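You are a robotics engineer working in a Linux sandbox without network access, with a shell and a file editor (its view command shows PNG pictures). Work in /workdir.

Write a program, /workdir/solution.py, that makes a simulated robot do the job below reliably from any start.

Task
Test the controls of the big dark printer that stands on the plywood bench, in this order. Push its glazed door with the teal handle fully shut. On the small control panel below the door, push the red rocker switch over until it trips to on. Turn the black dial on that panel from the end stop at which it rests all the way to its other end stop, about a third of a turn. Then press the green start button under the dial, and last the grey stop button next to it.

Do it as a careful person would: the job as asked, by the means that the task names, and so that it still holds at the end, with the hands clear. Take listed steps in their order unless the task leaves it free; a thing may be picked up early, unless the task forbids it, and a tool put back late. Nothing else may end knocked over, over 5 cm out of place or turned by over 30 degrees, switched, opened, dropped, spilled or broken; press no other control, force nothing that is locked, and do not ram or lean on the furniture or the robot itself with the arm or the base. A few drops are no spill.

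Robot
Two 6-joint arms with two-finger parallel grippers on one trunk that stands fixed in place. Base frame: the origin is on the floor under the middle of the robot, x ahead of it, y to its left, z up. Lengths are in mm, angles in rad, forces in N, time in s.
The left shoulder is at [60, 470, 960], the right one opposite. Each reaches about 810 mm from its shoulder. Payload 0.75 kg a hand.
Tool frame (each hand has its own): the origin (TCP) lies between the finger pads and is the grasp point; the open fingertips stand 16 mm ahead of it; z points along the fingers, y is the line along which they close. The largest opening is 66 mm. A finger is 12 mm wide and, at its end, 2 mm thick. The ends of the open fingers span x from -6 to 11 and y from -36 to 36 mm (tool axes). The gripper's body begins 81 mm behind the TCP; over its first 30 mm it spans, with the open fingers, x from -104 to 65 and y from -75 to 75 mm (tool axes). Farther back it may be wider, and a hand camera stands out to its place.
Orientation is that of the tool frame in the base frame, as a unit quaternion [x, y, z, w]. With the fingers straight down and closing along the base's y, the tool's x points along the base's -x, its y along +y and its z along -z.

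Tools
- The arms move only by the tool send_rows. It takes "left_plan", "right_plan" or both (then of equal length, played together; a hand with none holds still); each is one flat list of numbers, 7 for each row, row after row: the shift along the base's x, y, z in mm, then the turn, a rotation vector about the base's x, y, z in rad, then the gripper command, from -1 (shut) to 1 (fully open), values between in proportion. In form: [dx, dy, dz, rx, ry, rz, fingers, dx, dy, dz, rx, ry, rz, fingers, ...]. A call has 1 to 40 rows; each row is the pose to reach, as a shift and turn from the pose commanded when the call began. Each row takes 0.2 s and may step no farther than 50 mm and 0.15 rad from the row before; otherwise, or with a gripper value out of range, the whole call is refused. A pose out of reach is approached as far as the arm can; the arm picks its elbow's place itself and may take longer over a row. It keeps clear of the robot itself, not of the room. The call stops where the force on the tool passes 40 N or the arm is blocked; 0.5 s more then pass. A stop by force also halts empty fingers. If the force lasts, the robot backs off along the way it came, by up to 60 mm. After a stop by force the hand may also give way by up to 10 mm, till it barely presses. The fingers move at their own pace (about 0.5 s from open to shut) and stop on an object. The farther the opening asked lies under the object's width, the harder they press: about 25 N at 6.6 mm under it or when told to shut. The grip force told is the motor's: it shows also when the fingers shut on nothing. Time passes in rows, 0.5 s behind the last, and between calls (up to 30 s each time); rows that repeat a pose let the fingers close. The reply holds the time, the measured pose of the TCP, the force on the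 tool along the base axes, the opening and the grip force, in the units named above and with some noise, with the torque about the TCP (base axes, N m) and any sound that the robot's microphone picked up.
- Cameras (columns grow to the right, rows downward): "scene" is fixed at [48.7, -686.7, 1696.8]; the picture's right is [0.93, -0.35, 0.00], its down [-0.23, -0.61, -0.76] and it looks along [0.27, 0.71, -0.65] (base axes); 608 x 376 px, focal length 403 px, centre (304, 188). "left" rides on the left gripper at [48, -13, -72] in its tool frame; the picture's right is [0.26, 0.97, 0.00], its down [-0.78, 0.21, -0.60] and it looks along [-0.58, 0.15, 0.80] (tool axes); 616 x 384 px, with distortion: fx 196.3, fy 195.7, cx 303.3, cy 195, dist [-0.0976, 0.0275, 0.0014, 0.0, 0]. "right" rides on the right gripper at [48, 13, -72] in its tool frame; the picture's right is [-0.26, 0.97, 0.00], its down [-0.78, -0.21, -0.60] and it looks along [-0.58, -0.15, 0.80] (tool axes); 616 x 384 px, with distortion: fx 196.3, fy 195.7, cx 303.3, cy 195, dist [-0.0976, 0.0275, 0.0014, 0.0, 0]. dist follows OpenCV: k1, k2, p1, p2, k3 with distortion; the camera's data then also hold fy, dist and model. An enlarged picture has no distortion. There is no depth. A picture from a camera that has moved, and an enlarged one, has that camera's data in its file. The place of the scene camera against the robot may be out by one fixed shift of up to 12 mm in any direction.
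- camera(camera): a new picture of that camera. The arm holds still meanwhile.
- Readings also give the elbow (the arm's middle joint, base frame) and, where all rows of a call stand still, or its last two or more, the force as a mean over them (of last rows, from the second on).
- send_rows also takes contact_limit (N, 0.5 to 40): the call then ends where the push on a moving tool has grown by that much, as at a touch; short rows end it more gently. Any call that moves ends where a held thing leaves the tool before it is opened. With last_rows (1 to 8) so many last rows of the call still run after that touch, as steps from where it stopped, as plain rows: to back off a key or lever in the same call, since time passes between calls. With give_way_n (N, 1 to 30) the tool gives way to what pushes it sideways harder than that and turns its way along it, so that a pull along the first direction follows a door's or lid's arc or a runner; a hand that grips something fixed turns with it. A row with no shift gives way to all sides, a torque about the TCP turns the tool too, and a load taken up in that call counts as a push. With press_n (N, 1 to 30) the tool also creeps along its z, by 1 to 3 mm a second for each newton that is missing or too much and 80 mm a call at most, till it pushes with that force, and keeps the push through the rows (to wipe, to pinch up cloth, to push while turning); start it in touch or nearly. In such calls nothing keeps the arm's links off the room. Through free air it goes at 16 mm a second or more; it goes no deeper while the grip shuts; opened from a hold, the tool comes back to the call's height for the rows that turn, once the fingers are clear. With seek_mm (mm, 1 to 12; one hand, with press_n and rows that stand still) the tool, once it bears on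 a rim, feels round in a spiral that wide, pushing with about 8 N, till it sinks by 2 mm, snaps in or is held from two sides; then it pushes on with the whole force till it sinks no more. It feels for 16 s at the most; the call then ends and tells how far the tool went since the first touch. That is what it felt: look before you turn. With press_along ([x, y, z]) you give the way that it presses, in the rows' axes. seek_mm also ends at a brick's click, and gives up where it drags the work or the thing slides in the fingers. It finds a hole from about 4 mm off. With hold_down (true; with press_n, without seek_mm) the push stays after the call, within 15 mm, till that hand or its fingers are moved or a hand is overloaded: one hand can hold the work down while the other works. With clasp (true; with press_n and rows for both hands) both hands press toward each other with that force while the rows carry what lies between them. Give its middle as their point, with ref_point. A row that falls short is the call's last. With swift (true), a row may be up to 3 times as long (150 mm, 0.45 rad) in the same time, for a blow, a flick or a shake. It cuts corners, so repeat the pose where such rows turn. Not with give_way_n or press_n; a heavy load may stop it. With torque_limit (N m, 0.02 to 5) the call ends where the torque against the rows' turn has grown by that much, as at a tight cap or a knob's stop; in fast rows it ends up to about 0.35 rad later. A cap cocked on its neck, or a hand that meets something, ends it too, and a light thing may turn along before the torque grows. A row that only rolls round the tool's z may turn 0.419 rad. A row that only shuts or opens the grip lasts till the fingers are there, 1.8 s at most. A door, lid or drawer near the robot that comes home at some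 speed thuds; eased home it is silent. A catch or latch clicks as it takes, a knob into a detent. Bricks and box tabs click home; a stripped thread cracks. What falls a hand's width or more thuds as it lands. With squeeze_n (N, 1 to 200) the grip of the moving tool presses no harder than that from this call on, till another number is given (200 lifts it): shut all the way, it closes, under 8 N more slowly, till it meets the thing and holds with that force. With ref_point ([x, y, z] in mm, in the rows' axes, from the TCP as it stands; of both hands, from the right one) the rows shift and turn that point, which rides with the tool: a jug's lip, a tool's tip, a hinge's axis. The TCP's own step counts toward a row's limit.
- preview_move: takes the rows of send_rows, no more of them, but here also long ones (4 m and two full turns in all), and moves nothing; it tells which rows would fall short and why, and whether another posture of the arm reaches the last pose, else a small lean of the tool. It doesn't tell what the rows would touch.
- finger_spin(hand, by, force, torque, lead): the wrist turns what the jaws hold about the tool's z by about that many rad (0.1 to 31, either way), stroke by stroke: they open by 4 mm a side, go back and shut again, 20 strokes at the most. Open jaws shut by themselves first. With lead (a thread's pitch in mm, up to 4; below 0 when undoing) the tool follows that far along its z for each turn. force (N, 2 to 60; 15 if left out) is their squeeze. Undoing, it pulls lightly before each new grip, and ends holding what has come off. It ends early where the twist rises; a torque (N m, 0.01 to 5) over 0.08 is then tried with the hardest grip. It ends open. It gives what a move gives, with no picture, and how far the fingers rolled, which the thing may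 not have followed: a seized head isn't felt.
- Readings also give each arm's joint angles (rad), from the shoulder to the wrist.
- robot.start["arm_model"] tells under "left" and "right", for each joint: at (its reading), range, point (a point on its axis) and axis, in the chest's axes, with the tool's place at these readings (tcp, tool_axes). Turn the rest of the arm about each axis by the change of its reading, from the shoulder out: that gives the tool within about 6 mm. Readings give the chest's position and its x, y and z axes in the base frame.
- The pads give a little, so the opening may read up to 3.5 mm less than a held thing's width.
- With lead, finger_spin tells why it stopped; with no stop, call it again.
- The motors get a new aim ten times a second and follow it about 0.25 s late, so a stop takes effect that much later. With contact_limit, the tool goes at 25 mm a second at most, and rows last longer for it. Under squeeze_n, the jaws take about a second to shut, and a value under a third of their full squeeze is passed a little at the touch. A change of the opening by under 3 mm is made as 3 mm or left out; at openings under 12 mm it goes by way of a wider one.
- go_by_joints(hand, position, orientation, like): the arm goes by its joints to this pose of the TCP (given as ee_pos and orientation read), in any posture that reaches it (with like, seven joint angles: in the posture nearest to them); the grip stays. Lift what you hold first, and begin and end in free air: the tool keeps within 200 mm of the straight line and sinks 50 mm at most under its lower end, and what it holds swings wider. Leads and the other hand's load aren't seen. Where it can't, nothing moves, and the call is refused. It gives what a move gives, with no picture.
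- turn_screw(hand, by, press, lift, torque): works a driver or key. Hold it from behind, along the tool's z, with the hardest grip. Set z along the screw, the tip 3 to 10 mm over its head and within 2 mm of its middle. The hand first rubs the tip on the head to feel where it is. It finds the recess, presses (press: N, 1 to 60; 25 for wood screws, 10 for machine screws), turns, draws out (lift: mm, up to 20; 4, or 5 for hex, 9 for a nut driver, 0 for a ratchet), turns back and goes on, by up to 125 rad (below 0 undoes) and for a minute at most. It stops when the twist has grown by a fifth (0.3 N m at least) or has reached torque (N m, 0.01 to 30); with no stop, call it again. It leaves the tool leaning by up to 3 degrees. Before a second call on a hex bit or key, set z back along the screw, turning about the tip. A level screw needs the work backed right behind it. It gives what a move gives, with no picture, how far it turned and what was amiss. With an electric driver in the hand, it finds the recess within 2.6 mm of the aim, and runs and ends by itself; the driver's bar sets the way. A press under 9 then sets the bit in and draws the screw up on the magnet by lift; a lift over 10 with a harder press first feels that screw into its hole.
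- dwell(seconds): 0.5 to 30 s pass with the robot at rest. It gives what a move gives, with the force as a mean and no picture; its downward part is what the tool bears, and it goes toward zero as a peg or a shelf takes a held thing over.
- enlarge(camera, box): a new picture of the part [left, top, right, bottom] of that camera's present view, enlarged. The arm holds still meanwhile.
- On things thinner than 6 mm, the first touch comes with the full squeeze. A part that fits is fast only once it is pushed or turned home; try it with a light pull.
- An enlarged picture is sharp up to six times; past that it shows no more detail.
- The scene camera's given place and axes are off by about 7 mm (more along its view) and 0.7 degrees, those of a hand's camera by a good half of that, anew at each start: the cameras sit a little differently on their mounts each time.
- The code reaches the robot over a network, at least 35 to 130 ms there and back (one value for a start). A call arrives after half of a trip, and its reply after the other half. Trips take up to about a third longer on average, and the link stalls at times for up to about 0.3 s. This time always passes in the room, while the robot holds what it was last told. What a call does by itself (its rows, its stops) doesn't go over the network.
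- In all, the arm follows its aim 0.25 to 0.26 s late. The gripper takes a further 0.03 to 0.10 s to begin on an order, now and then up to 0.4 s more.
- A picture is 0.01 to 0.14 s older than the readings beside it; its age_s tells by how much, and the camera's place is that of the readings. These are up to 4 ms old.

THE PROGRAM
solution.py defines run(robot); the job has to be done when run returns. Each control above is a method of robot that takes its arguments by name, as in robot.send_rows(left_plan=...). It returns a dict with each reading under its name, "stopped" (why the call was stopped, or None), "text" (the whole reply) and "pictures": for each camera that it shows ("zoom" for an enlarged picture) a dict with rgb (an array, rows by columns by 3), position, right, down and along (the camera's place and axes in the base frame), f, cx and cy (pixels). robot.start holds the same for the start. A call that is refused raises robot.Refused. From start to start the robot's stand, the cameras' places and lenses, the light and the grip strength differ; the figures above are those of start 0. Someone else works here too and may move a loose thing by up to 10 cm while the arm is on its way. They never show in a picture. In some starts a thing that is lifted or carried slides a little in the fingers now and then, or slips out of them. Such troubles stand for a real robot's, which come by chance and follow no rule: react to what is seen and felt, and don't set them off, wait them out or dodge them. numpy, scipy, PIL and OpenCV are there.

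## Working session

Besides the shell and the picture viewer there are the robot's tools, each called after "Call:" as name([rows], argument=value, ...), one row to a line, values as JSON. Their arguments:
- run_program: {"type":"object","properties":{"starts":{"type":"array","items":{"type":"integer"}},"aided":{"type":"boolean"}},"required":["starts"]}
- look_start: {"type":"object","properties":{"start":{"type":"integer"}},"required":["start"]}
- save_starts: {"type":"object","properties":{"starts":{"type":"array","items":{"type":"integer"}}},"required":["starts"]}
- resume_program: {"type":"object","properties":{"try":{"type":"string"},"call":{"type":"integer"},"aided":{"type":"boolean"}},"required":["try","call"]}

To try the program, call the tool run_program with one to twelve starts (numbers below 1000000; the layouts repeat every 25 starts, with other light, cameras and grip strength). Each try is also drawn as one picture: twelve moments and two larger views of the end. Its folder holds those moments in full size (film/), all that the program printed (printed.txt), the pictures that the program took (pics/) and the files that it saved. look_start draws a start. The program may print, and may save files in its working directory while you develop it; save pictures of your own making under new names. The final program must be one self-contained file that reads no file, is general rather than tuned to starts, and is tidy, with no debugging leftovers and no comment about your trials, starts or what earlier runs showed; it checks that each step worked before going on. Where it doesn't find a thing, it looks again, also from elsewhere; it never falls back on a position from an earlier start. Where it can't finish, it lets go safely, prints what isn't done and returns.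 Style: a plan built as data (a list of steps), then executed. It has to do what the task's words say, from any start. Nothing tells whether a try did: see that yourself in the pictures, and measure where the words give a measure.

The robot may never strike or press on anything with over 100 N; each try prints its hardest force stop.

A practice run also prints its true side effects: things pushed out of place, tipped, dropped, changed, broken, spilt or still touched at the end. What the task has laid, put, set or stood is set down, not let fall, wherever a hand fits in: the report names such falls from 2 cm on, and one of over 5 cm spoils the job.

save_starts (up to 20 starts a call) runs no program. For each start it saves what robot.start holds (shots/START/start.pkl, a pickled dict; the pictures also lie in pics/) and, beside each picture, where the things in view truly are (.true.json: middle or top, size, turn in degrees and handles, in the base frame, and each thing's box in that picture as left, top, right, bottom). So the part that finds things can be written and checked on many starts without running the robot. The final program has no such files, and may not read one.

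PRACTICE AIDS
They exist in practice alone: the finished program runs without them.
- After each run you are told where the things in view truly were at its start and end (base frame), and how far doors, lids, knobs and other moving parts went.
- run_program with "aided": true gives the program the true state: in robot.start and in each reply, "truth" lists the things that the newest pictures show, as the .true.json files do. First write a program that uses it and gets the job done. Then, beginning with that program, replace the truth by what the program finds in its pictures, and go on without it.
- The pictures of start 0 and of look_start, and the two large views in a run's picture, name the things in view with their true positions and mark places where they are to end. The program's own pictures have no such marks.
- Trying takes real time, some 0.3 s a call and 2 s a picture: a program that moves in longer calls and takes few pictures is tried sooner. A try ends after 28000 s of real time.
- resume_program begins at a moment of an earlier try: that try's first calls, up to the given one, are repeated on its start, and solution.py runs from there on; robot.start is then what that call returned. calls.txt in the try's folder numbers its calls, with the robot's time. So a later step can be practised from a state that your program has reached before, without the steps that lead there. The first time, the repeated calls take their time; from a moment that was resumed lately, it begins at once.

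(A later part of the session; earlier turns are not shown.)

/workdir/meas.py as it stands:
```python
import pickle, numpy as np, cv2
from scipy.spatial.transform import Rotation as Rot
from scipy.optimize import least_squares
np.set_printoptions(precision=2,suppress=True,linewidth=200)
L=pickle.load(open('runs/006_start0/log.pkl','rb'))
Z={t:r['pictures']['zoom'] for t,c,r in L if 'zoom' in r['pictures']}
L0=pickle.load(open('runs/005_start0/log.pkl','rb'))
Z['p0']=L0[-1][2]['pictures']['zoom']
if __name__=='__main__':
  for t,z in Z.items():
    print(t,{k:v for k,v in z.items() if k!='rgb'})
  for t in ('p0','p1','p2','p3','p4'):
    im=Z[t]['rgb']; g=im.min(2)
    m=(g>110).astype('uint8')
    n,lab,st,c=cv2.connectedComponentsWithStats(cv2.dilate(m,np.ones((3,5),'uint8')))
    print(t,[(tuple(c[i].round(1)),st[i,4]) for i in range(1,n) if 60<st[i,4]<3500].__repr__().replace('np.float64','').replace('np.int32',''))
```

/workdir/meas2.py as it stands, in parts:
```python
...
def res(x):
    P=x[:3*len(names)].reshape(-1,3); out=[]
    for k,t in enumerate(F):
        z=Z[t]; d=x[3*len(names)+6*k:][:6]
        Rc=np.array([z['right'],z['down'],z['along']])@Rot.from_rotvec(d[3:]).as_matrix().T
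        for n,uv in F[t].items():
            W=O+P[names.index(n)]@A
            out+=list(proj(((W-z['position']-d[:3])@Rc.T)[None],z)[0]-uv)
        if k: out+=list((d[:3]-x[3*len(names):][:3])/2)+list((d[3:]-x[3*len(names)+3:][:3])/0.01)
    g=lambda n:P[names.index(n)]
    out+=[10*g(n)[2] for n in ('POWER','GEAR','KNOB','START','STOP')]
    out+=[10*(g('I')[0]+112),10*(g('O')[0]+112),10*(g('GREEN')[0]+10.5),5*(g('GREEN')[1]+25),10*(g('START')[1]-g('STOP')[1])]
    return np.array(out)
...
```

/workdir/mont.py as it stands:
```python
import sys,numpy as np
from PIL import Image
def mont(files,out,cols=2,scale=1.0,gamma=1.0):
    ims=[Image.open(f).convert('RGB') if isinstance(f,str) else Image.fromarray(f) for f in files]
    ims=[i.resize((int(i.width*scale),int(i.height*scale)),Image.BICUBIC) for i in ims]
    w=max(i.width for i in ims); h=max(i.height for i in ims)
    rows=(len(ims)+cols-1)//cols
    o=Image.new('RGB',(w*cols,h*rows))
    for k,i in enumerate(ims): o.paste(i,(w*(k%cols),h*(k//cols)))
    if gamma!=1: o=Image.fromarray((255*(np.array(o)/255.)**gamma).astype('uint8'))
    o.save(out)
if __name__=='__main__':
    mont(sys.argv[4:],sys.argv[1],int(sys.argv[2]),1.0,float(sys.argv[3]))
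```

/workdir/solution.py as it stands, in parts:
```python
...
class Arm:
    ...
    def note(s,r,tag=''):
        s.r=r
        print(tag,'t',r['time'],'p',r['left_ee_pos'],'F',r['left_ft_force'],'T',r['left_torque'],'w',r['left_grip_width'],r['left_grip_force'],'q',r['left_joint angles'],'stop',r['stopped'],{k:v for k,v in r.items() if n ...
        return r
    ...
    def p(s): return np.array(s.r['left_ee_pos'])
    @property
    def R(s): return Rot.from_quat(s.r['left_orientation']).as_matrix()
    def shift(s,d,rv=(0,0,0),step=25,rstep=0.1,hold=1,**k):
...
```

View /workdir/v/m.png

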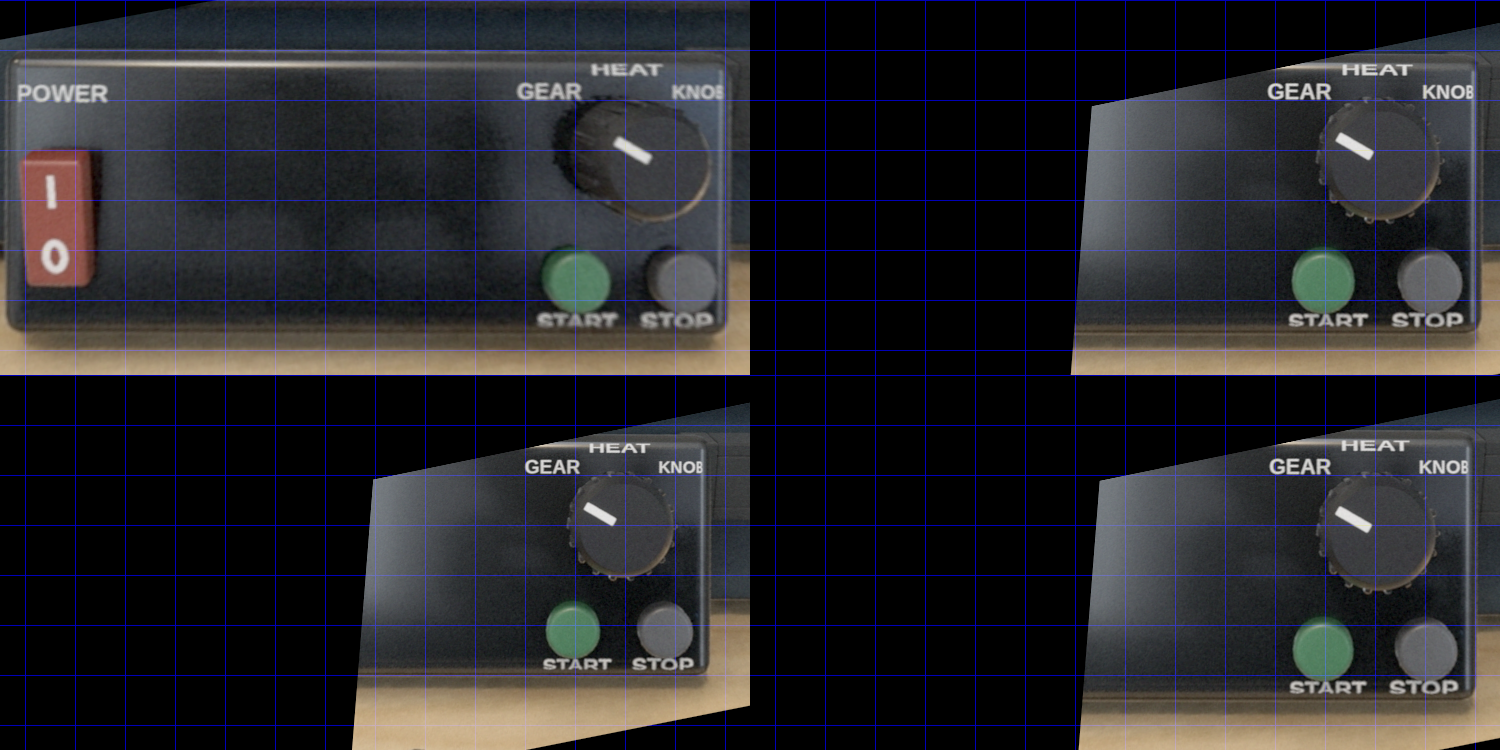

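```bash
cd /workdir; cat > vis.py <<'E'
from dataclasses import dataclass
from itertools import product

import cv2
import numpy as np
from scipy.optimize import least_squares
from scipy.spatial.transform import Rotation

# The control panel. Its frame: origin on its face under the middle of the dial,
# axes to the right, up the face and out of it. Lengths in mm, angles in degrees.
PANEL_TILT = 16.0
PANEL_CORNERS = np.array(list(product((-128.0, 26.0), (-42.0, 26.0), (0.0,))))
LABELS = np.array([      # middle (right, up), width and height of the printed words
    (-112.6, 12.1, 18.5, 3.6),   # POWER
    (-15.3, 12.4, 13.0, 3.6),    # GEAR
    (0.1, 17.0, 14.0, 2.6),      # HEAT
    (14.5, 12.3, 10.5, 3.2),     # KNOB
    (-9.8, -33.2, 16.0, 3.0),    # START
    (10.2, -33.2, 15.0, 3.0)])   # STOP
ROCKER = np.array([-112.0, -11.7, 0.0])     # its pivot
ROCKER_MARKS = np.array([                   # I and O: up and out from the pivot, width, height
    (7.4, 8.1, 2.0, 6.5),
    (-5.6, 8.2, 5.0, 6.5)])
ROCKER_THROW = 12.0
DIAL_HEIGHT, DIAL_RADIUS, DIAL_THROW, POINTER_RADIUS = 18.0, 10.5, 60.0, 5.8
BUTTONS = {"start": np.array([-10.5, -24.4, 4.5]), "stop": np.array([10.5, -24.4, 4.5])}


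def unit(v):
    return v / np.linalg.norm(v, axis=-1, keepdims=True)


def turn(axis, degrees):
    return Rotation.from_euler(axis, degrees, degrees=True).as_matrix()


def panel_axes(yaw):
    """The panel's axes in the base frame, for a level printer turned by yaw."""
    return turn("ZY", [yaw, PANEL_TILT]) @ np.array([[0, 0, -1.0], [-1, 0, 0], [0, 1, 0]])


class View:
    """A picture with its camera's data."""

    def __init__(self, picture):
        self.rgb = np.asarray(picture["rgb"])
        self.position = np.asarray(picture["position"], float)
        axes = np.column_stack([picture[k] for k in ("right", "down", "along")])
        self.axes = Rotation.from_matrix(axes).as_matrix()
        self.matrix = np.array([[picture["f"], 0, picture["cx"] - 0.5],
                                [0, picture.get("fy", picture["f"]), picture["cy"] - 0.5],
                                [0, 0, 1]])
        self.dist = np.asarray(picture.get("dist", np.zeros(5)), float)

    def rays(self, pixels):
        """Unit directions through these pixels, in the camera's axes."""
        pixels = np.asarray(pixels, float).reshape(-1, 1, 2)
        flat = cv2.undistortPoints(pixels, self.matrix, self.dist)[:, 0]
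        return unit(np.c_[flat, np.ones(len(flat))])

    def pixels(self, points):
        """Where points, given in the camera's axes, fall in the picture."""
        points = np.asarray(points, float).reshape(-1, 3)
        return cv2.projectPoints(points, np.zeros(3), np.zeros(3), self.matrix, self.dist)[0][:, 0]

    def patches(self, colour, least):
        """The pixels of each patch of a colour, the largest first."""
        r, g, b = cv2.GaussianBlur(self.rgb.astype(np.float32), (0, 0), 0.8).transpose(2, 0, 1)
        mask = {"red": (r > 1.7 * g + 8) & (r > 1.5 * b + 8),
                "green": (g > 1.25 * r + 5) & (g > 1.1 * b + 3),
                "teal": (g > 1.3 * r + 20) & (b > 1.15 * r + 12) & (g > 0.95 * b)}[colour]
        count, index, stats, _ = cv2.connectedComponentsWithStats(mask.astype(np.uint8))
        order = sorted(range(1, count), key=lambda i: -stats[i, cv2.CC_STAT_AREA])
        return [np.argwhere(index == i)[:, ::-1] for i in order if stats[i, cv2.CC_STAT_AREA] >= least]


@dataclass
class Sighting:
    """The panel as one picture shows it."""
    origin: np.ndarray      # in the camera's axes
    axes: np.ndarray        # in the camera's axes
    rocker: float = 0.0     # positive is on
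    dial: float = 0.0       # clockwise from the top

    def to_camera(self, points):
        return self.origin + points @ self.axes.T

    def marks(self):
        """The middles of the white marks on the panel: words, rocker marks, pointer."""
        words = np.c_[LABELS[:, :2], np.zeros(len(LABELS))]
        rocker = ROCKER + np.c_[np.zeros(2), ROCKER_MARKS[:, :2]] @ turn("x", -self.rocker).T
        pointer = turn("z", -self.dial) @ [0, POINTER_RADIUS, DIAL_HEIGHT]
        return np.vstack([words, rocker, pointer])


def white_strokes(view, seen, centre, reach):
    """Thin white strokes on the plane through centre, flattened; also each cell's place."""
    cell = 0.25
    right, up = np.meshgrid(*(np.arange(-r - 3, r + 3 + cell, cell) for r in reach))
    offsets = np.dstack([right, up, np.zeros_like(up)])
    where = view.pixels(seen.to_camera(centre + offsets)).reshape(*up.shape, 2).astype(np.float32)
    flat = cv2.remap(view.rgb.min(axis=2).astype(np.float32), where, None, cv2.INTER_LINEAR)
    flat = cv2.GaussianBlur(flat, (0, 0), 0.8)
    return cv2.morphologyEx(flat, cv2.MORPH_TOPHAT, np.ones((13, 13))), offsets


def weigh(strokes, window):
    """Weights that pick the mark out of a window, or None where it holds no mark."""
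    peak = np.percentile(strokes[window], 98)
    return np.clip(strokes - 0.3 * peak, 0, None) * window if peak > 18 else None


def find_mark(view, seen, centre, size, slack):
    """The middle of the white mark of this size within slack of centre, or None."""
    strokes, offsets = white_strokes(view, seen, centre, size / 2 + slack)
    fit = cv2.blur(strokes, tuple(int(4 * s) | 1 for s in size))
    fit[np.any(np.abs(offsets[..., :2]) > slack, axis=2)] = -1
    best = offsets[np.unravel_index(fit.argmax(), fit.shape)]
    weights = weigh(strokes, np.all(np.abs(offsets - best)[..., :2] <= size / 2 + 0.7, axis=2))
    return None if weights is None else centre + np.average(offsets, axis=(0, 1), weights=weights)


def find_pointer(view, seen):
    """The middle and the angle of the dial's white pointer, or (None, None)."""
    centre = np.array([0, 0, DIAL_HEIGHT])
    strokes, offsets = white_strokes(view, seen, centre, (DIAL_RADIUS, DIAL_RADIUS))
    fit = cv2.GaussianBlur(strokes, (0, 0), 5) * (np.linalg.norm(offsets, axis=2) < DIAL_RADIUS - 2)
    best = np.unravel_index(fit.argmax(), fit.shape)
    weights = weigh(strokes, np.linalg.norm(offsets - offsets[best], axis=2) < 7)
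    if weights is None or weights[best] == 0:
        return None, None
    index = cv2.connectedComponents((weights > 0).astype(np.uint8))[1]
    bar = index == index[best]
    middle = np.average(offsets[bar], axis=0, weights=weights[bar])
    along = np.linalg.eigh(np.cov(offsets[bar].T, aweights=weights[bar]))[1][:, -1]
    along *= np.sign(along @ middle)
    return centre + middle, np.degrees(np.arctan2(along[0], along[1]))


def fit_panel(view, guess, dbg=None):
    """Refine a guess on the panel's white marks. None unless nearly all are where they belong."""
    sizes = np.vstack([LABELS[:, 2:], ROCKER_MARKS[:, 2:]])
    seen = guess
    for slack in (4.0, 2.5, 1.5):
        found = [find_mark(view, seen, centre, size, slack) for centre, size in zip(seen.marks(), sizes)]
        pointer, dial = find_pointer(view, seen)
        found.append(pointer)
        used = np.array([point is not None for point in found])
        if used.sum() < len(used) - 2:
            return None
        rays = unit(seen.to_camera(np.array([point for point in found if point is not None])))

        def varied(x):
            axes = Rotation.from_rotvec(x[3:6], degrees=True).as_matrix() @ guess.axes
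            return Sighting(x[:3], axes, x[6], dial or 0.0)

        def misses(x):
            points = varied(x).to_camera(varied(x).marks()[used])
            return np.cross(points, rays)

        start = np.r_[seen.origin, Rotation.from_matrix(seen.axes @ guess.axes.T).as_rotvec(degrees=True), seen.rocker]
        x = least_squares(lambda x: np.r_[misses(x).ravel(), 0.03 * x[3:6], 0.002 * x[6]], start,
                          loss="cauchy", f_scale=slack / 5).x
        seen = varied(x)
    good = np.zeros(len(used), bool)
    good[used] = np.linalg.norm(misses(x), axis=1) < 0.8
    if dbg is not None: dbg.update(miss=np.linalg.norm(misses(x), axis=1), used=used, rays=rays, good=good)
    return seen if good.sum() >= len(good) - 2 and good[-3] and good[-1] else None


def colour_guesses(view, axes):
    """Places of the panel that would put the rocker on a red patch and the start button on a green one."""
    spots = np.array([ROCKER + (0, 0, 6), BUTTONS["start"]]) @ axes.T
    for red, green in product(view.patches("red", 12)[:4], view.patches("green", 6)[:4]):
        rays = view.rays([red.mean(axis=0), green.mean(axis=0)])
        span = spots[1] - spots[0]
        ranges = np.linalg.lstsq(np.c_[-rays[0], rays[1]], span, rcond=None)[0]
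        joined = ranges[1] * rays[1] - ranges[0] * rays[0]
        if ranges.min() > 60 and ranges.max() < 900 and np.linalg.norm(joined - span) < 25:
            lined_up = Rotation.align_vectors(joined, span)[0].as_matrix() @ axes
            ranges *= np.linalg.norm(span) / np.linalg.norm(joined)
            yield Sighting(ranges[1] * rays[1] - lined_up @ BUTTONS["start"], lined_up)
E
cat > t1.py <<'E'
from meas import Z
from vis import *
import time
np.set_printoptions(precision=2,suppress=True,linewidth=200)
for t in ('p0','p1','p2'):
    v=View(Z[t])
    for g in colour_guesses(v,v.axes.T@panel_axes(0)):
        d={}; t0=time.process_time(); s=fit_panel(v,g,d)
        print(t,g.origin,d.get('miss'),time.process_time()-t0)
        if s: print('  ',s.origin,s.rocker,s.dial,v.position+v.axes@s.origin,Rotation.from_matrix(panel_axes(0)@(v.axes@s.axes).T).as_rotvec(degrees=True))
E
python3 t1.py
```

```text
p0 [ 59.19 -69.85 152.16] [1.38 0.56 0.57 0.32 0.03 0.23 0.1  0.06 0.09] 0.362600955
   [ 59.21 -68.68 151.12] -11.186259935419026 -59.88255861953117 [511.25 108.84 854.79] [ 2.68  1.69 -2.21]
p1 [ 55.88 -84.76 158.3 ] [0.11 0.25 0.55 0.11 0.3  0.09 0.08 0.1  0.13] 0.34784787000000006
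   [ 55.91 -83.5  156.77] -12.039092579238874 -60.01563876337457 [510.72 109.31 855.09] [ 2.79  1.37 -1.93]
p2 [ 52.22 -48.96 144.88] [0.38 0.51 0.59 0.08 0.11 0.02 0.06 0.11 0.2 ] 0.347792691
   [ 52.28 -48.14 142.63] -11.234039037838297 -59.848331027355435 [509.02 107.3  853.46] [ 3.06  1.65 -1.56]
```

```bash
cd /workdir; cat > mot.py <<'E'


# The printer's door, in the printer's frame: origin as the panel's, x into the printer, z up.
HINGE = np.array([18.0, 350.0, 269.0])      # on the hinge line, at the height of the handle
HANDLE = np.array([-25.0, -405.5, 0.0])     # middle of the handle's bar from there, door shut
HANDLE_LENGTH = 122.0
PUSH_SPOT = np.array([0.0, -330.0, 0.0])    # on the pane beside the handle

# The left hand.
TIP = 16.0                  # fingertips ahead of the TCP
TIP_HALF_WIDTH = 4.9
FULL_OPENING = 66.0
POSTURE = [1.3, -0.3, 0.0, 2.1, -0.8, 1.1, -1.6]    # elbow up, camera over the fingers
STAGING = np.array([180.0, 330.0, 1170.0])          # near the trunk, clear of the door's swing


class Failed(Exception):
    """A step could not be done."""


def pointing(pitch, yaw):
    """Tool axes with the fingers pointing ahead, dipped by pitch, and the camera on top."""
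    return turn("ZY", [yaw, pitch]) @ np.array([[0, 0, 1.0], [0, -1, 0], [1, 0, 0]])


class Hand:
    """The left arm with its gripper and camera."""

    def __init__(self, robot):
        self.robot = robot
        self.opening = FULL_OPENING
        self.clicks = 0
        self.read(robot.start)
        self.wide = View(robot.start["pictures"]["left"])
        self.camera_place = (self.wide.position - self.position) @ self.axes
        self.camera_axes = self.axes.T @ self.wide.axes

    def read(self, reply):
        self.position = np.array(reply["left_ee_pos"])
        self.axes = Rotation.from_quat(reply["left_orientation"]).as_matrix()
        self.force = np.array(reply["left_ft_force"])
        self.torque = np.array(reply["left_torque"])
        self.width = reply["left_grip_width"]
        self.stopped = reply["stopped"]
        self.clicks += "click" in str(reply.get("heard", ""))

    def send(self, shifts, turns=None, **limits):
        """Play rows, given as shifts and turns from the pose now commanded."""
        turns = np.zeros_like(shifts) if turns is None else turns
        fingers = np.full(len(shifts), 2 * self.opening / FULL_OPENING - 1)
        self.read(self.robot.send_rows(left_plan=np.c_[shifts, turns, fingers].ravel().tolist(), **limits))

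    def shift(self, shift, spin=(0, 0, 0), stride=25.0, swing=0.1, **limits):
        rows = max(np.linalg.norm(shift) / stride, np.linalg.norm(spin) / swing, 1)
        rows = min(int(np.ceil(rows)), 39)
        parts = np.minimum(np.arange(1, rows + 2) / rows, 1)
        self.send(np.outer(parts, shift), np.outer(parts, spin), **limits)

    def move(self, position, axes, stride=25.0):
        """Go straight to a pose through free air."""
        self.shift(position - self.position, Rotation.from_matrix(axes @ self.axes.T).as_rotvec(), stride)
        if self.stopped:
            raise Failed(f"the hand met something on its way ({self.stopped})")

    def grip(self, opening, **limits):
        self.opening = opening
        self.send(np.zeros((2, 3)), **limits)

    def look(self, points=None):
        """An undistorted picture: the whole field, or enlarged around points in the camera's axes."""
        size = np.array(self.wide.rgb.shape[1::-1])
        low, high = np.array([0.15, 0.0]) * size, np.array([0.85, 0.7]) * size
        if points is not None:
            pixels = self.wide.pixels(points)
            low, high = np.clip(pixels.min(axis=0), 0, size - 40), np.clip(pixels.max(axis=0), 40, size)
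        box = [int(v) for v in (*low, *high)]
        return View(self.robot.enlarge(camera="left", box=box)["pictures"]["zoom"])


def fingertip_corners(view, hand):
    """Where the camera is in the tool frame, from the upper corners of both open fingertips, or None."""
    def pixel(point):
        return view.pixels((point - hand.camera_place) @ hand.camera_axes)[0]

    grey = cv2.GaussianBlur(view.rgb.mean(axis=2).astype(np.uint8), (0, 0), 0.8)
    dark = cv2.threshold(grey, 0, 1, cv2.THRESH_BINARY_INV | cv2.THRESH_OTSU)[1]
    index = cv2.connectedComponents(cv2.morphologyEx(dark, cv2.MORPH_OPEN, np.ones((2, 2))))[1]
    corners, found = [], []
    for side in (-1, 1):
        corner = np.array([TIP_HALF_WIDTH, side * hand.width / 2, TIP])
        outward = unit(pixel(corner + (1, 0, 0)) - pixel(corner)) + unit(pixel(corner - (0, side, 0)) - pixel(corner))
        edge = index[:, 0 if side < 0 else -1]
        if not edge.any():
            return None
        finger = np.argwhere(index == np.bincount(edge[edge > 0]).argmax())[:, ::-1]
        corners.append(corner)
        found.append(finger[(finger @ outward).argmax()])
    rays = view.rays(found) @ hand.camera_axes.T
    fit = least_squares(lambda place: np.cross(corners - place, rays).ravel(), hand.camera_place)
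    print('FINGERS', fit.x, np.abs(fit.fun).max(), found)
    return fit.x if np.abs(fit.fun).max() < 0.8 and np.linalg.norm(fit.x - hand.camera_place) < 18 else None


class Job:
    def __init__(self, robot):
        self.hand = Hand(robot)
        self.seen = None        # latest sighting of the panel
        self.yaw = 0.0          # of the printer
        self.origin = None      # of the panel, where the arm's readings put it
        self.lean = np.eye(3)   # turns the tool's axes as read into its true axes
        self.track = []

    def panel(self):
        return panel_axes(self.yaw)

    def camera(self):
        """The hand camera's place and true axes."""
        axes = self.lean @ self.hand.axes
        return self.hand.position + axes @ self.hand.camera_place, axes @ self.hand.camera_axes

    def expected(self):
        place, axes = self.camera()
        return Sighting((self.origin - place) @ axes, axes.T @ self.panel(), self.seen.rocker, self.seen.dial)

    def adopt(self, seen):
        hand = self.hand
        self.seen = seen
        in_tool = hand.camera_axes @ seen.axes
        tcp = -(hand.camera_place + hand.camera_axes @ seen.origin) @ in_tool
        right = hand.axes @ in_tool[:, 0]
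        self.yaw = np.degrees(np.arctan2(right[0], -right[1]))
        if tcp[2] < 130:
            self.track.append((panel_axes(0) @ tcp, hand.position))
            true, read = ((p - p.mean(axis=0))[:, :2] @ (1, 1j) for p in map(np.array, zip(*self.track)))
            self.yaw = np.degrees(np.angle(np.vdot(true, read) + 200 * np.exp(1j * np.radians(self.yaw))))
        self.lean = self.panel() @ (hand.axes @ in_tool).T
        self.origin = hand.position - self.panel() @ tcp
        print('SEEN tcp', tcp, 'yaw %.2f' % self.yaw, 'origin', self.origin, 'lean', Rotation.from_matrix(self.lean).as_rotvec(degrees=True), 'rocker %.1f dial %.1f' % (seen.rocker, seen.dial))

    def sight(self, guess):
        """Enlarge the place where the panel should be and measure it there."""
        margin = 1 + guess.origin[2] / 1500
        corners = (PANEL_CORNERS - PANEL_CORNERS.mean(axis=0)) * margin + PANEL_CORNERS.mean(axis=0)
        view = self.hand.look(guess.to_camera(corners))
        for start in (*colour_guesses(view, guess.axes), guess):
            start.rocker = guess.rocker
            d = {}
            seen = fit_panel(view, start, d)
            print('  fit', d.get('miss'), d.get('used'))
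            if seen:
                self.adopt(seen)
                return True
        return False

    def measure_fingers(self):
        hand = self.hand
        hand.move(STAGING, hand.axes)
        first = FLOOR_VIEWS[0]
        hand.read(hand.robot.go_by_joints(hand="left", position=list(first[0]), like=POSTURE,
                                          orientation=Rotation.from_matrix(pointing(*first[1:])).as_quat().tolist()))
        around = np.array(list(product((-15, 20), (-46, 46), (TIP,))))
        for position, pitch, yaw in FLOOR_VIEWS:
            hand.move(np.array(position), pointing(pitch, yaw))
            place = fingertip_corners(hand.look((around - hand.camera_place) @ hand.camera_axes), hand)
            if place is not None:
                hand.camera_place = place
                return
        raise Failed("the fingertips were not found in the hand camera's pictures")

    def find_panel(self):
        hand = self.hand
        for position, pitch, yaw in PANEL_VIEWS:
            hand.move(np.array(position), pointing(pitch, yaw))
            view = hand.look()
            for guess in colour_guesses(view, view.axes.T @ panel_axes(0)):
                if self.sight(guess):
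                    return
        raise Failed("the control panel was not found")

    def on_door(self, point, angle):
        return self.origin + turn("z", self.yaw) @ (HINGE + turn("z", -angle) @ point)

    def door_angle(self):
        """How far the door stands open, from its teal handle, or None."""
        view = self.hand.look()
        place, axes = self.camera()
        for patch in view.patches("teal", 150)[:3]:
            rays = view.rays(patch) @ axes.T
            rays /= np.linalg.norm(rays[:, :2], axis=1, keepdims=True)
            low, high = np.percentile(rays[:, 2], (0.3, 99.7))
            middle = np.median(rays[np.abs(rays[:, 2] - (low + high) / 2) < (high - low) / 4], axis=0)
            handle = place + np.r_[middle[:2], (low + high) / 2] * HANDLE_LENGTH / (high - low)
            angles = np.arange(-6, 50, 0.25)
            misses = [np.linalg.norm(self.on_door(HANDLE, a) - handle) for a in angles]
            print('HANDLE', handle, len(patch), angles[np.argmin(misses)], min(misses))
            if min(misses) < 35:
                return angles[np.argmin(misses)]
        return None


FLOOR_VIEWS = [((220.0, 230.0, 1070.0), 55, -10), ((200.0, 300.0, 1070.0), 48, 0), ((220.0, 160.0, 1070.0), 62, -10)]
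PANEL_VIEWS = [((215.0, 170.0, 1040.0), 25, -5), ((215.0, 90.0, 1040.0), 25, -10), ((215.0, 270.0, 1040.0), 25, 0)]
E
cat > shim.py <<'E'


import pickle as _pickle
np.set_printoptions(precision=2, suppress=True, linewidth=200)
class Spy:
    def __init__(s, robot):
        s._r = robot; s.start = robot.start; s.Refused = robot.Refused; s.log = []; s.last = robot.start; s.n = 0
    def __getattr__(s, name):
        def call(**k):
            r = getattr(s._r, name)(**k); s.n += 1
            if 'left_ee_pos' in r:
                s.last = r
                print('  #%d' % s.n, name[:4], 't', r['time'], 'p', r['left_ee_pos'], 'F', r['left_ft_force'], 'T', r['left_torque'], 'w', r['left_grip_width'], r['left_grip_force'], 'j6', r['left_joint angles'][6], r.get('heard', ''), (r['stopped'] or '')[:110])
            elif r.get('pictures'):
                s.log.append((s.n, {k: v for k, v in s.last.items() if k.startswith('left_')}, r['pictures'], r.get('truth')))
                if r.get('truth'):
                    print('  #%d' % s.n, 'truth', {t['name'][14:]: t['now'] for t in r['truth'] if t['name'].startswith('bench printer') and 'now' in t and ('door' in t['name'] or 'butt' in t['name'] or 'dial' in t['name'] or 'switch' in t['name'])})
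            return r
        return call
_run = run
def run(robot):
    spy = Spy(robot)
    try:
        _run(spy)
    finally:
        _pickle.dump(spy.log, open('log.pkl', 'wb'))
E
cat > body.py <<'E'
def run(robot):
    j=Job(robot); h=j.hand
    j.measure_fingers()
    j.find_panel()
    h.move(j.on_door(HANDLE,0)*(0,1,1)+(190,130,30), pointing(0,-15))
    a=j.door_angle()
    h.opening=0
    axes=j.lean.T@pointing(10,j.yaw-a/2); z=pointing(10,j.yaw-a/2)[:,2]
    def at(ang): return j.on_door(PUSH_SPOT,ang)-TIP*z
    h.move(at(a+8),axes)
    angs=np.linspace(a+8,6,20)[1:]
    h.send(np.array([at(x)-at(a+8) for x in angs]))
    robot.camera(camera='scene')
    d=turn('z',j.yaw)[:,0]
    print('expected end',at(0))
    f0=h.force@d
    for i in range(40):
        h.shift(d*2)
        if h.clicks: print('click')
        if f0-h.force@d>25 or h.stopped: break
    robot.camera(camera='scene')
    h.shift(-d*20)
    h.opening=66
    h.move(j.on_door(HANDLE,0)+(-190,90,30), pointing(0,-15))
    j.door_angle()
    for tip in ((-50,10,110),(-50,-5,70),(-50,-5,45)):
        T=j.panel()@np.array([[0,1,0],[1,0,0],[0,0,-1.]])
        h.move(j.origin+j.panel()@tip-TIP*T[:,2], j.lean.T@T)
        j.sight(j.expected())
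E
cat vis.py mot.py body.py shim.py > solution.py
```

```text
(no output)
```

Call:
run_program(starts=[1], aided=true)

```text
start 1: the program ran to its end; ended at 49 s after 47 calls; force stops 1, the hardest at 40 N; side effects: none; picture: runs/007_start1/film.png
truly, at the start (base frame, mm): bench printer door middle [389.0, 208.0, 1142.0], turned to 25.0 degrees (shut 0.0, open 120.0); bench printer power switch middle [453.0, 166.0, 832.0], turned to -12.0 degrees (shut -12.0, open 12.0); bench printer file dial middle [451.0, 54.0, 846.0], turned to -60.0 degrees (shut -60.0, open 60.0); bench printer start button middle [452.0, 64.0, 820.0], slid to -0.0 (shut 0.0, open 2.0); bench printer stop button middle [452.0, 43.0, 820.0], slid to -0.0 (shut 0.0, open 2.0); lower left cabinet door middle [440.0, -518.0, 1094.0], turned to 0.0 degrees (shut 0.0, open 112.0); printer two door middle [490.0, -491.0, 1095.0], turned to 0.0 degrees (shut 0.0, open 88.0); printer two print head middle [635.0, -581.0, 1240.0], slid to 0.0 (shut -216.0, open 26.0); printer two gantry middle [670.0, -486.0, 1220.0], slid to 0.0 (shut -70.0, open 210.0); printer two heated bed middle [675.0, -473.0, 935.0], slid to -0.0 (shut -54.0, open 214.0); bench printer gantry middle [625.0, 193.0, 1297.0], slid to 0.0 (shut -35.0, open 325.0)
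truly, at the end (base frame, mm): bench printer door middle [480.0, 189.0, 1142.0], turned to -0.0 degrees (shut 0.0, open 120.0); bench printer power switch middle [453.0, 166.0, 832.0], turned to -12.0 degrees (shut -12.0, open 12.0); bench printer file dial middle [451.0, 54.0, 846.0], turned to -60.0 degrees (shut -60.0, open 60.0); bench printer start button middle [452.0, 64.0, 820.0], slid to -0.0 (shut 0.0, open 2.0); bench printer stop button middle [452.0, 43.0, 820.0], slid to -0.0 (shut 0.0, open 2.0); memory stick middle [473.0, 4.0, 851.0], turned 90.0 degrees; lower left cabinet door middle [440.0, -518.0, 1094.0], turned to 0.0 degrees (shut 0.0, open 112.0); printer two door middle [490.0, -491.0, 1095.0], turned to 0.0 degrees (shut 0.0, open 88.0); bench printer heated bed middle [708.0, 204.0, 1002.0], slid to -0.0 (shut -114.0, open 223.0); printer two print head middle [635.0, -581.0, 1240.0], slid to 0.0 (shut -216.0, open 26.0); large print sheet middle [701.0, 205.0, 1021.0], turned -90.0 degrees; printer two gantry middle [670.0, -486.0, 1220.0], slid to 0.0 (shut -70.0, open 210.0); smoked side pane middle [650.0, -185.0, 921.0], turned -90.0 degrees; black spare panel middle [647.0, -195.0, 901.0], turned -90.0 degrees; printer two heated bed middle [675.0, -473.0, 935.0], slid to -0.0 (shut -54.0, open 214.0)
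truly, parts that move: bench printer door turns from 0 (shut) to 120 (open) degrees: 25 at the start, -0 to 25 on the way, -0 at the end; bench printer power switch turns from -12 (shut) to 12 (open) degrees: -12 at the start, -12 to -12 on the way, -12 at the end; bench printer file dial turns from -60 (shut) to 60 (open) degrees: -60 at the start, -60 to -60 on the way, -60 at the end; bench printer start button slides from 0 (shut) to 2 (open) mm: -0 at the start, -0 to -0 on the way, -0 at the end; bench printer stop button slides from 0 (shut) to 2 (open) mm: -0 at the start, -0 to -0 on the way, -0 at the end; lower left cabinet door turns from 0 (shut) to 112 (open) degrees: 0 at the start, 0 to 0 on the way, 0 at the end; printer two door turns from 0 (shut) to 88 (open) degrees: 0 at the start, 0 to 0 on the way, 0 at the end; printer two print head slides from -216 (shut) to 26 (open) mm: 0 at the start, 0 to 0 on the way, 0 at the end
, 1120.8] F [-20.7, 15.9, -4.0] T [-0.06, -0.02, 0.33] w 0.0 19.6 j6 -1.312  
click
  #34 send t 36.8 p [473.5, 102.2, 1120.5] F [-23.1, 17.6, -3.1] T [-0.05, -0.04, 0.36] w 0.0 20.5 j6 -1.312  
click
  #35 send t 37.8 p [474.2, 101.9, 1120.6] F [-28.1, 21.2, -5.1] T [0.04, -0.3, 0.31] w 0.0 19.8 j6 -1.312  
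click
  #36 send t 38.7 p [474.2, 101.2, 1120.6] F [-30.8, 22.3, -4.8] T [0.05, -0.29, 0.35] w 0.0 20.0 j6 -1.314  
click
  #37 send t 39.6 p [473.4, 98.6, 1120.6] F [0.1, 1.2, -1.1] T [0.0, 0.02, -0.37] w 0.0 0.2 j6 -1.318  stopped in row 2 (left hand): the force on the tool passed its limit at 40 N (the readings are from after the 
click
  #38 truth {'door': -0.0, 'power switch': -12.0, 'file dial': -60.0, 'start button': -0.0, 'stop button': -0.0}
  #39 send t 40.6 p [457.6, 96.7, 1112.6] F [11.1, -14.0, -1.1] T [0.06, -0.03, -0.39] w 0.0 0.0 j6 -1.309  
  #40 send t 43.0 p [278.3, 111.2, 1149.6] F [3.1, -14.4, 0.6] T [0.03, 0.22, -0.29] w 66.0 0.0 j6 -1.145  
  #41 truth {'door': -0.0, 'power switch': -12.0, 'file dial': -60.0, 'start button': -0.0, 'stop button': -0.0}
HANDLE [ 477.95   13.95 1115.79] 1580 -1.0 8.374846743058328
  #42 send t 46.0 p [349.7, 129.3, 896.9] F [-3.9, 11.9, 5.4] T [0.15, -0.33, 0.13] w 66.0 0.0 j6 -0.62  
  #43 truth {'door': -0.0, 'power switch': -12.0, 'file dial': -60.0, 'start button': -0.0, 'stop button': -0.0}
  fit [0.26 0.24 0.53 0.34 0.05 0.24 0.09 0.1  0.06] [ True  True  True  True  True  True  True  True  True]
SEEN tcp [-68.98  14.66 129.09] yaw 2.33 origin [472.45  65.26 847.23] lean [ 0.99  0.91 -0.01] rocker -11.4 dial -60.0
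  #44 send t 47.7 p [386.7, 112.7, 865.0] F [-5.6, 11.7, 7.1] T [0.1, -0.23, 0.23] w 66.0 0.1 j6 -0.593  
  #45 truth {'door': -0.0, 'power switch': -12.0, 'file dial': -60.0, 'start button': -0.0, 'stop button': -0.0}
  fit [0.91 0.1  0.67 0.26 0.17 2.22 0.13 0.09 0.04] [ True  True  True  True  True  True  True  True  True]
SEEN tcp [-52.61  -5.32  85.04] yaw 0.28 origin [470.17  60.49 846.67] lean [ 1.12  1.16 -2.01] rocker -10.4 dial -59.9
  #46 send t 49.1 p [408.7, 110.6, 857.7] F [-6.7, 11.0, 6.2] T [0.06, -0.2, 0.3] w 66.0 0.0 j6 -0.581  
  #47 truth {'door': -0.0, 'power switch': -12.0, 'file dial': -60.0, 'start button': -0.0, 'stop button': -0.0}
  fit [0.63 0.17 0.54 0.29 0.18 5.16 0.11 0.08 0.02] [ True  True  True  True  True  True  True  True  True]
SEEN tcp [-50.74  -6.57  61.67] yaw -0.13 origin [469.68  59.73 847.02] lean [ 1.09  1.14 -2.33] rocker -11.4 dial -59.8
```

```bash
cd /workdir; cut -c1-170 runs/007_start1/printed.txt | head -48; python3 mont.py v/m.png 2 1 $(ls runs/007_start1/pics/*zoom.png)
```

```text
  #1 send t 2.4 p [180.2, 329.5, 1169.1] F [-1.3, 4.6, -10.4] T [-0.32, -0.15, -0.1] w 66.0 0.1 j6 0.86  
  #2 go_b t 5.1 p [220.2, 230.6, 1070.4] F [0.3, -0.2, 6.8] T [0.22, 0.19, 0.2] w 66.0 0.0 j6 -1.845  
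  #3 send t 6.1 p [218.9, 230.0, 1068.7] F [0.3, -0.7, 6.6] T [0.28, 0.14, 0.17] w 66.0 0.1 j6 -1.845  
  #4 truth {'door': 25.0, 'power switch': -12.0, 'file dial': -60.0, 'start button': -0.0, 'stop button': -0.0}
FINGERS [-23.94  11.48  72.69] 0.22769451688249376 [array([615, 295]), array([  0, 154])]
  #5 send t 7.5 p [200.9, 296.9, 1067.7] F [2.8, -10.3, 4.5] T [-0.23, 0.15, -0.27] w 66.0 0.0 j6 -1.567  
  #6 truth {'door': 25.0, 'power switch': -12.0, 'file dial': -60.0, 'start button': -0.0, 'stop button': -0.0}
FINGERS [ 46.34 -14.96 -76.43] 0.14480607113206645 [array([114, 146]), array([505, 240])]
  #7 send t 9.6 p [215.3, 176.5, 1038.2] F [1.2, 10.8, -1.0] T [0.14, 0.04, 0.2] w 66.0 0.0 j6 -1.119  
  #8 truth {'door': 25.0, 'power switch': -12.0, 'file dial': -60.0, 'start button': -0.0, 'stop button': -0.0}
  #9 truth {'door': 25.0, 'power switch': -12.0, 'file dial': -60.0, 'start button': -0.0, 'stop button': -0.0}
  fit [0.38 0.14 0.2  0.18 0.2  0.37 0.09 0.17 0.06] [ True  True  True  True  True  True  True  True  True]
SEEN tcp [-112.5   117.38  297.8 ] yaw 2.98 origin [474.71  77.34 843.28] lean [ 0.03 -0.42  0.  ] rocker -10.9 dial -59.6
  #10 send t 11.8 p [189.7, 145.0, 1133.2] F [1.4, -0.3, -9.4] T [0.04, 0.27, -0.23] w 66.0 0.0 j6 -1.134  
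  #11 truth {'door': 25.0, 'power switch': -12.0, 'file dial': -60.0, 'start button': -0.0, 'stop button': -0.0}
HANDLE [ 313.6    54.48 1113.55] 2344 22.75 1.2965037359160223
  #12 send t 13.6 p [303.7, 142.4, 1123.2] F [-4.4, 12.5, -3.9] T [0.03, -0.18, 0.29] w 0.0 20.7 j6 -1.22  
  #13 send t 18.0 p [439.9, 103.8, 1120.4] F [-8.1, 12.2, -2.6] T [-0.07, 0.01, 0.35] w 0.0 20.8 j6 -1.288  
  #14 truth {'door': 6.1, 'power switch': -12.0, 'file dial': -60.0, 'start button': -0.0, 'stop button': -0.0}
expected end [ 476.06  100.55 1115.06]
  #15 send t 19.0 p [442.0, 103.7, 1120.4] F [-9.4, 12.3, -3.4] T [-0.02, 0.02, 0.35] w 0.0 20.7 j6 -1.288  
  #16 send t 19.9 p [443.6, 104.0, 1120.0] F [-9.5, 11.6, -3.8] T [-0.07, 0.05, 0.35] w 0.0 20.3 j6 -1.29  
  #17 send t 20.8 p [445.3, 103.8, 1119.9] F [-10.1, 12.1, -3.1] T [-0.01, 0.03, 0.38] w 0.0 20.2 j6 -1.292  
  #18 send t 21.8 p [447.3, 103.5, 1120.1] F [-8.7, 12.7, -2.8] T [-0.03, 0.01, 0.31] w 0.0 20.8 j6 -1.293  
  #19 send t 22.7 p [449.6, 104.3, 1120.3] F [-9.4, 12.2, -2.4] T [-0.05, -0.01, 0.32] w 0.0 20.2 j6 -1.293  
  #20 send t 23.7 p [451.8, 104.2, 1120.5] F [-9.6, 13.2, -2.8] T [-0.05, -0.02, 0.37] w 0.0 20.3 j6 -1.295  
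  #21 send t 24.6 p [453.6, 104.1, 1120.5] F [-9.6, 12.1, -3.6] T [-0.04, 0.0, 0.34] w 0.0 20.3 j6 -1.297  
  #22 send t 25.5 p [455.8, 103.8, 1120.6] F [-8.9, 11.0, -3.0] T [-0.06, 0.03, 0.32] w 0.0 20.6 j6 -1.299  
  #23 send t 26.5 p [457.2, 104.2, 1120.7] F [-8.8, 11.9, -2.2] T [-0.02, 0.03, 0.36] w 0.0 20.0 j6 -1.3  
  #24 send t 27.4 p [459.0, 104.5, 1120.6] F [-9.9, 12.0, -3.0] T [-0.04, 0.0, 0.33] w 0.0 20.0 j6 -1.302  
  #25 send t 28.4 p [460.3, 104.3, 1120.5] F [-11.8, 12.8, -3.3] T [0.01, -0.02, 0.34] w 0.0 21.3 j6 -1.302  
  #26 send t 29.3 p [461.3, 104.1, 1120.5] F [-14.0, 15.6, -4.8] T [0.06, -0.17, 0.35] w 0.0 20.4 j6 -1.302  
  #27 send t 30.2 p [462.4, 103.6, 1120.6] F [-17.8, 15.5, -4.4] T [0.03, -0.19, 0.31] w 0.0 20.3 j6 -1.304  
  #28 send t 31.2 p [463.5, 103.1, 1120.4] F [-18.9, 17.3, -4.5] T [0.05, -0.21, 0.33] w 0.0 20.7 j6 -1.304  
  #29 send t 32.1 p [464.1, 102.6, 1120.7] F [-20.4, 18.0, -4.4] T [0.05, -0.24, 0.3] w 0.0 20.3 j6 -1.306  
  #30 send t 33.1 p [466.2, 102.5, 1120.6] F [-22.2, 18.4, -4.1] T [-0.04, -0.18, 0.33] w 0.0 20.3 j6 -1.307  
  #31 send t 34.0 p [468.9, 102.4, 1120.8] F [-20.4, 18.0, -3.6] T [-0.01, -0.13, 0.31] w 0.0 20.3 j6 -1.309  
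  #32 send t 35.0 p [471.0, 102.4, 1120.5] F [-20.8, 17.1, -4.7] T [-0.05, -0.06, 0.34] w 0.0 20.6 j6 -1.311 click 
click
  #33 send t 35.9 p [472.8, 102.4, 1120.8] F [-20.7, 15.9, -4.0] T [-0.06, -0.02, 0.33] w 0.0 19.6 j6 -1.312  
click
  #34 send t 36.8 p [473.5, 102.2, 1120.5] F [-23.1, 17.6, -3.1] T [-0.05, -0.04, 0.36] w 0.0 20.5 j6 -1.312  
click
  #35 send t 37.8 p [474.2, 101.9, 1120.6] F [-28.1, 21.2, -5.1] T [0.04, -0.3, 0.31] w 0.0 19.8 j6 -1.312  
click
  #36 send t 38.7 p [474.2, 101.2, 1120.6] F [-30.8, 22.3, -4.8] T [0.05, -0.29, 0.35] w 0.0 20.0 j6 -1.314  
click
  #37 send t 39.6 p [473.4, 98.6, 1120.6] F [0.1, 1.2, -1.1] T [0.0, 0.02, -0.37] w 0.0 0.2 j6 -1.318  stopped in row 2 (left hand): the force on the tool passed its limi
```

View /workdir/v/m.png

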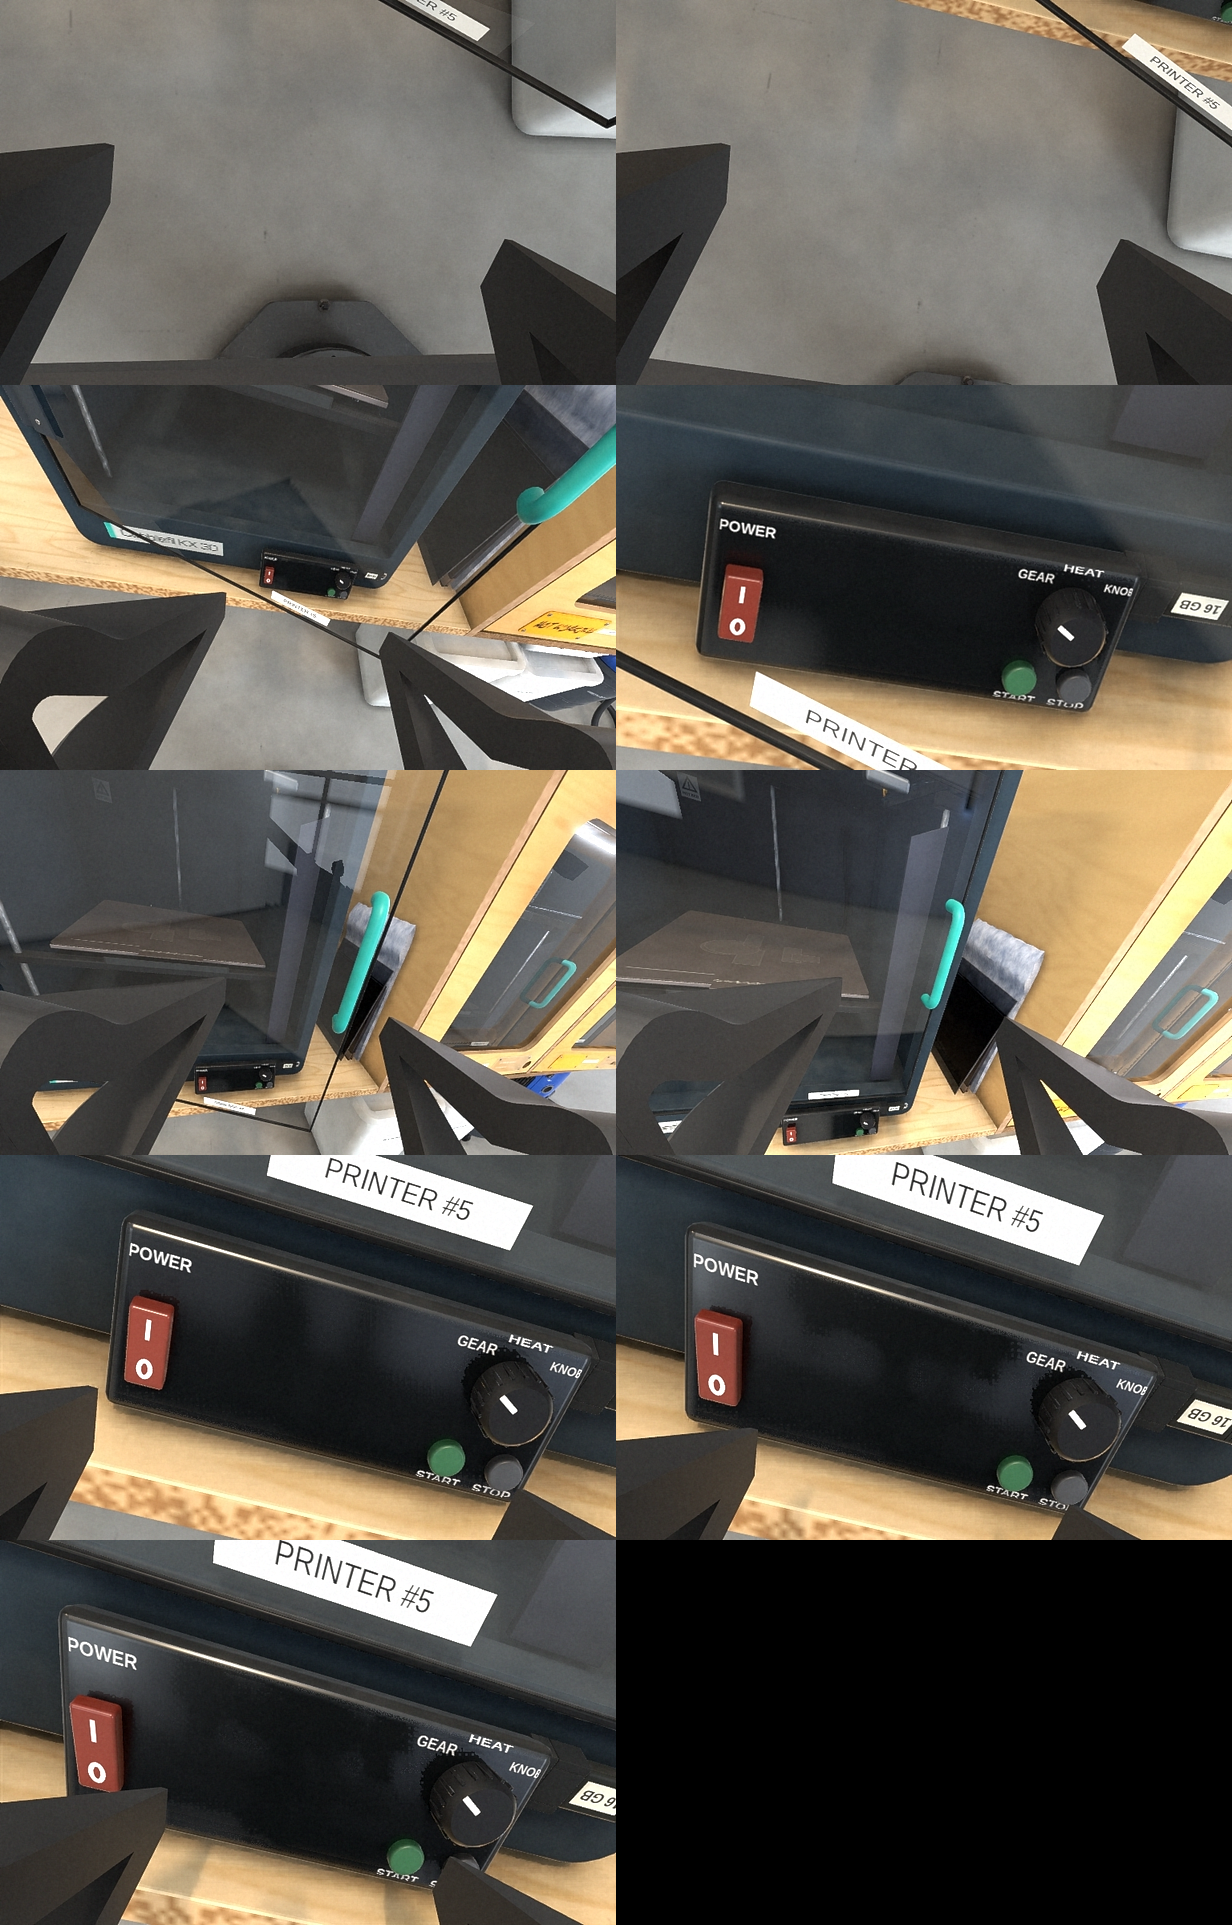

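```bash
cd /workdir; cat > body.py <<'E'
FACING=np.array([[0,1,0],[1,0,0],[0,0,-1.]])
def run(robot):
    print(robot.start.keys(), robot.start['pictures'].keys())
    j=Job(robot); h=j.hand
    h.camera_place=np.array([46.34,-14.96,-76.43])
    j.origin=np.array([469.68,59.73,847.02]); j.lean=Rotation.from_rotvec([1.09,1.14,-2.33],degrees=True).as_matrix(); j.seen=Sighting(None,None,-12,-60)
    j.track=[(panel_axes(0)@np.array([-68.98,14.66,129.09]),np.array([349.7,129.3,896.9])),(panel_axes(0)@np.array([-50.74,-6.57,61.67]),np.array([408.7,110.6,857.7]))]
    def tipnow(): return (h.position+TIP*(j.lean@h.axes)[:,2]-j.origin)@j.panel()
    def go(tip,roll=0,stride=25):
        T=j.panel()@FACING@turn('z',roll)
        h.move(j.origin+j.panel()@tip-TIP*T[:,2], j.lean.T@T,stride)
        print('tip',tipnow(), 'ang',Rotation.from_matrix(T.T@j.lean@h.axes).as_rotvec(degrees=True))
    def press(u,v,top,depth):
        go((u,v,85)); go((u,v,68)); go((u,v,52)); j.sight(j.expected())
        h.opening=0
        go((u,v,38)); go((u,v,26)); go((u,v,top+9));go((u,v,top+4))
        n=-j.panel()[:,2]; f0=h.force.copy(); c=h.clicks
        for i in range(25):
            h.shift(n*1.0); print('   tip',tipnow(),'dF',(h.force-f0)@j.panel())
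            if i%4==3: robot.camera(camera='scene')
            if (f0-h.force)@n>depth or np.linalg.norm(h.force)>33 or h.stopped: break
        h.look(np.array(list(product((-25,25),(-35,35),(TIP,))))@h.camera_axes-h.camera_place@h.camera_axes)
        h.shift(-n*45); print('tip',tipnow())
        h.opening=66
        go((u,v,70)); j.sight(j.expected())
    press(-112,-1.5,10,18)
    go((0,0,85),-60); go((0,0,68),-60); go((0,0,52),-60); j.sight(j.expected())
    h.opening=40
    for d in (38,26,16,8): go((0,0,d),-60)
    h.look(np.array(list(product((-25,25),(-35,35),(TIP,))))@h.camera_axes-h.camera_place@h.camera_axes)
    h.grip(0,squeeze_n=15); h.grip(0); print('tip',tipnow())
    for i in range(15):
        h.shift((0,0,0),h.axes[:,2]*np.radians(10 if i<11 else 5)); print('   tip',tipnow(),'Tz %.2f'%(h.torque@h.axes[:,2]))
        if i in(0,5,10,12,14): robot.camera(camera='scene')
    h.look(np.array(list(product((-25,25),(-35,35),(TIP,))))@h.camera_axes-h.camera_place@h.camera_axes)
    h.grip(40); h.grip(40)
    h.shift(j.panel()[:,2]*45); h.opening=66
    go((0,0,70)); j.sight(j.expected())
    press(-10.5,-25.5,4.5,18)
    press(10.5,-25.5,4.5,18)
E
cat vis.py mot.py body.py shim.py > solution.py
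```

```text
(no output)
```

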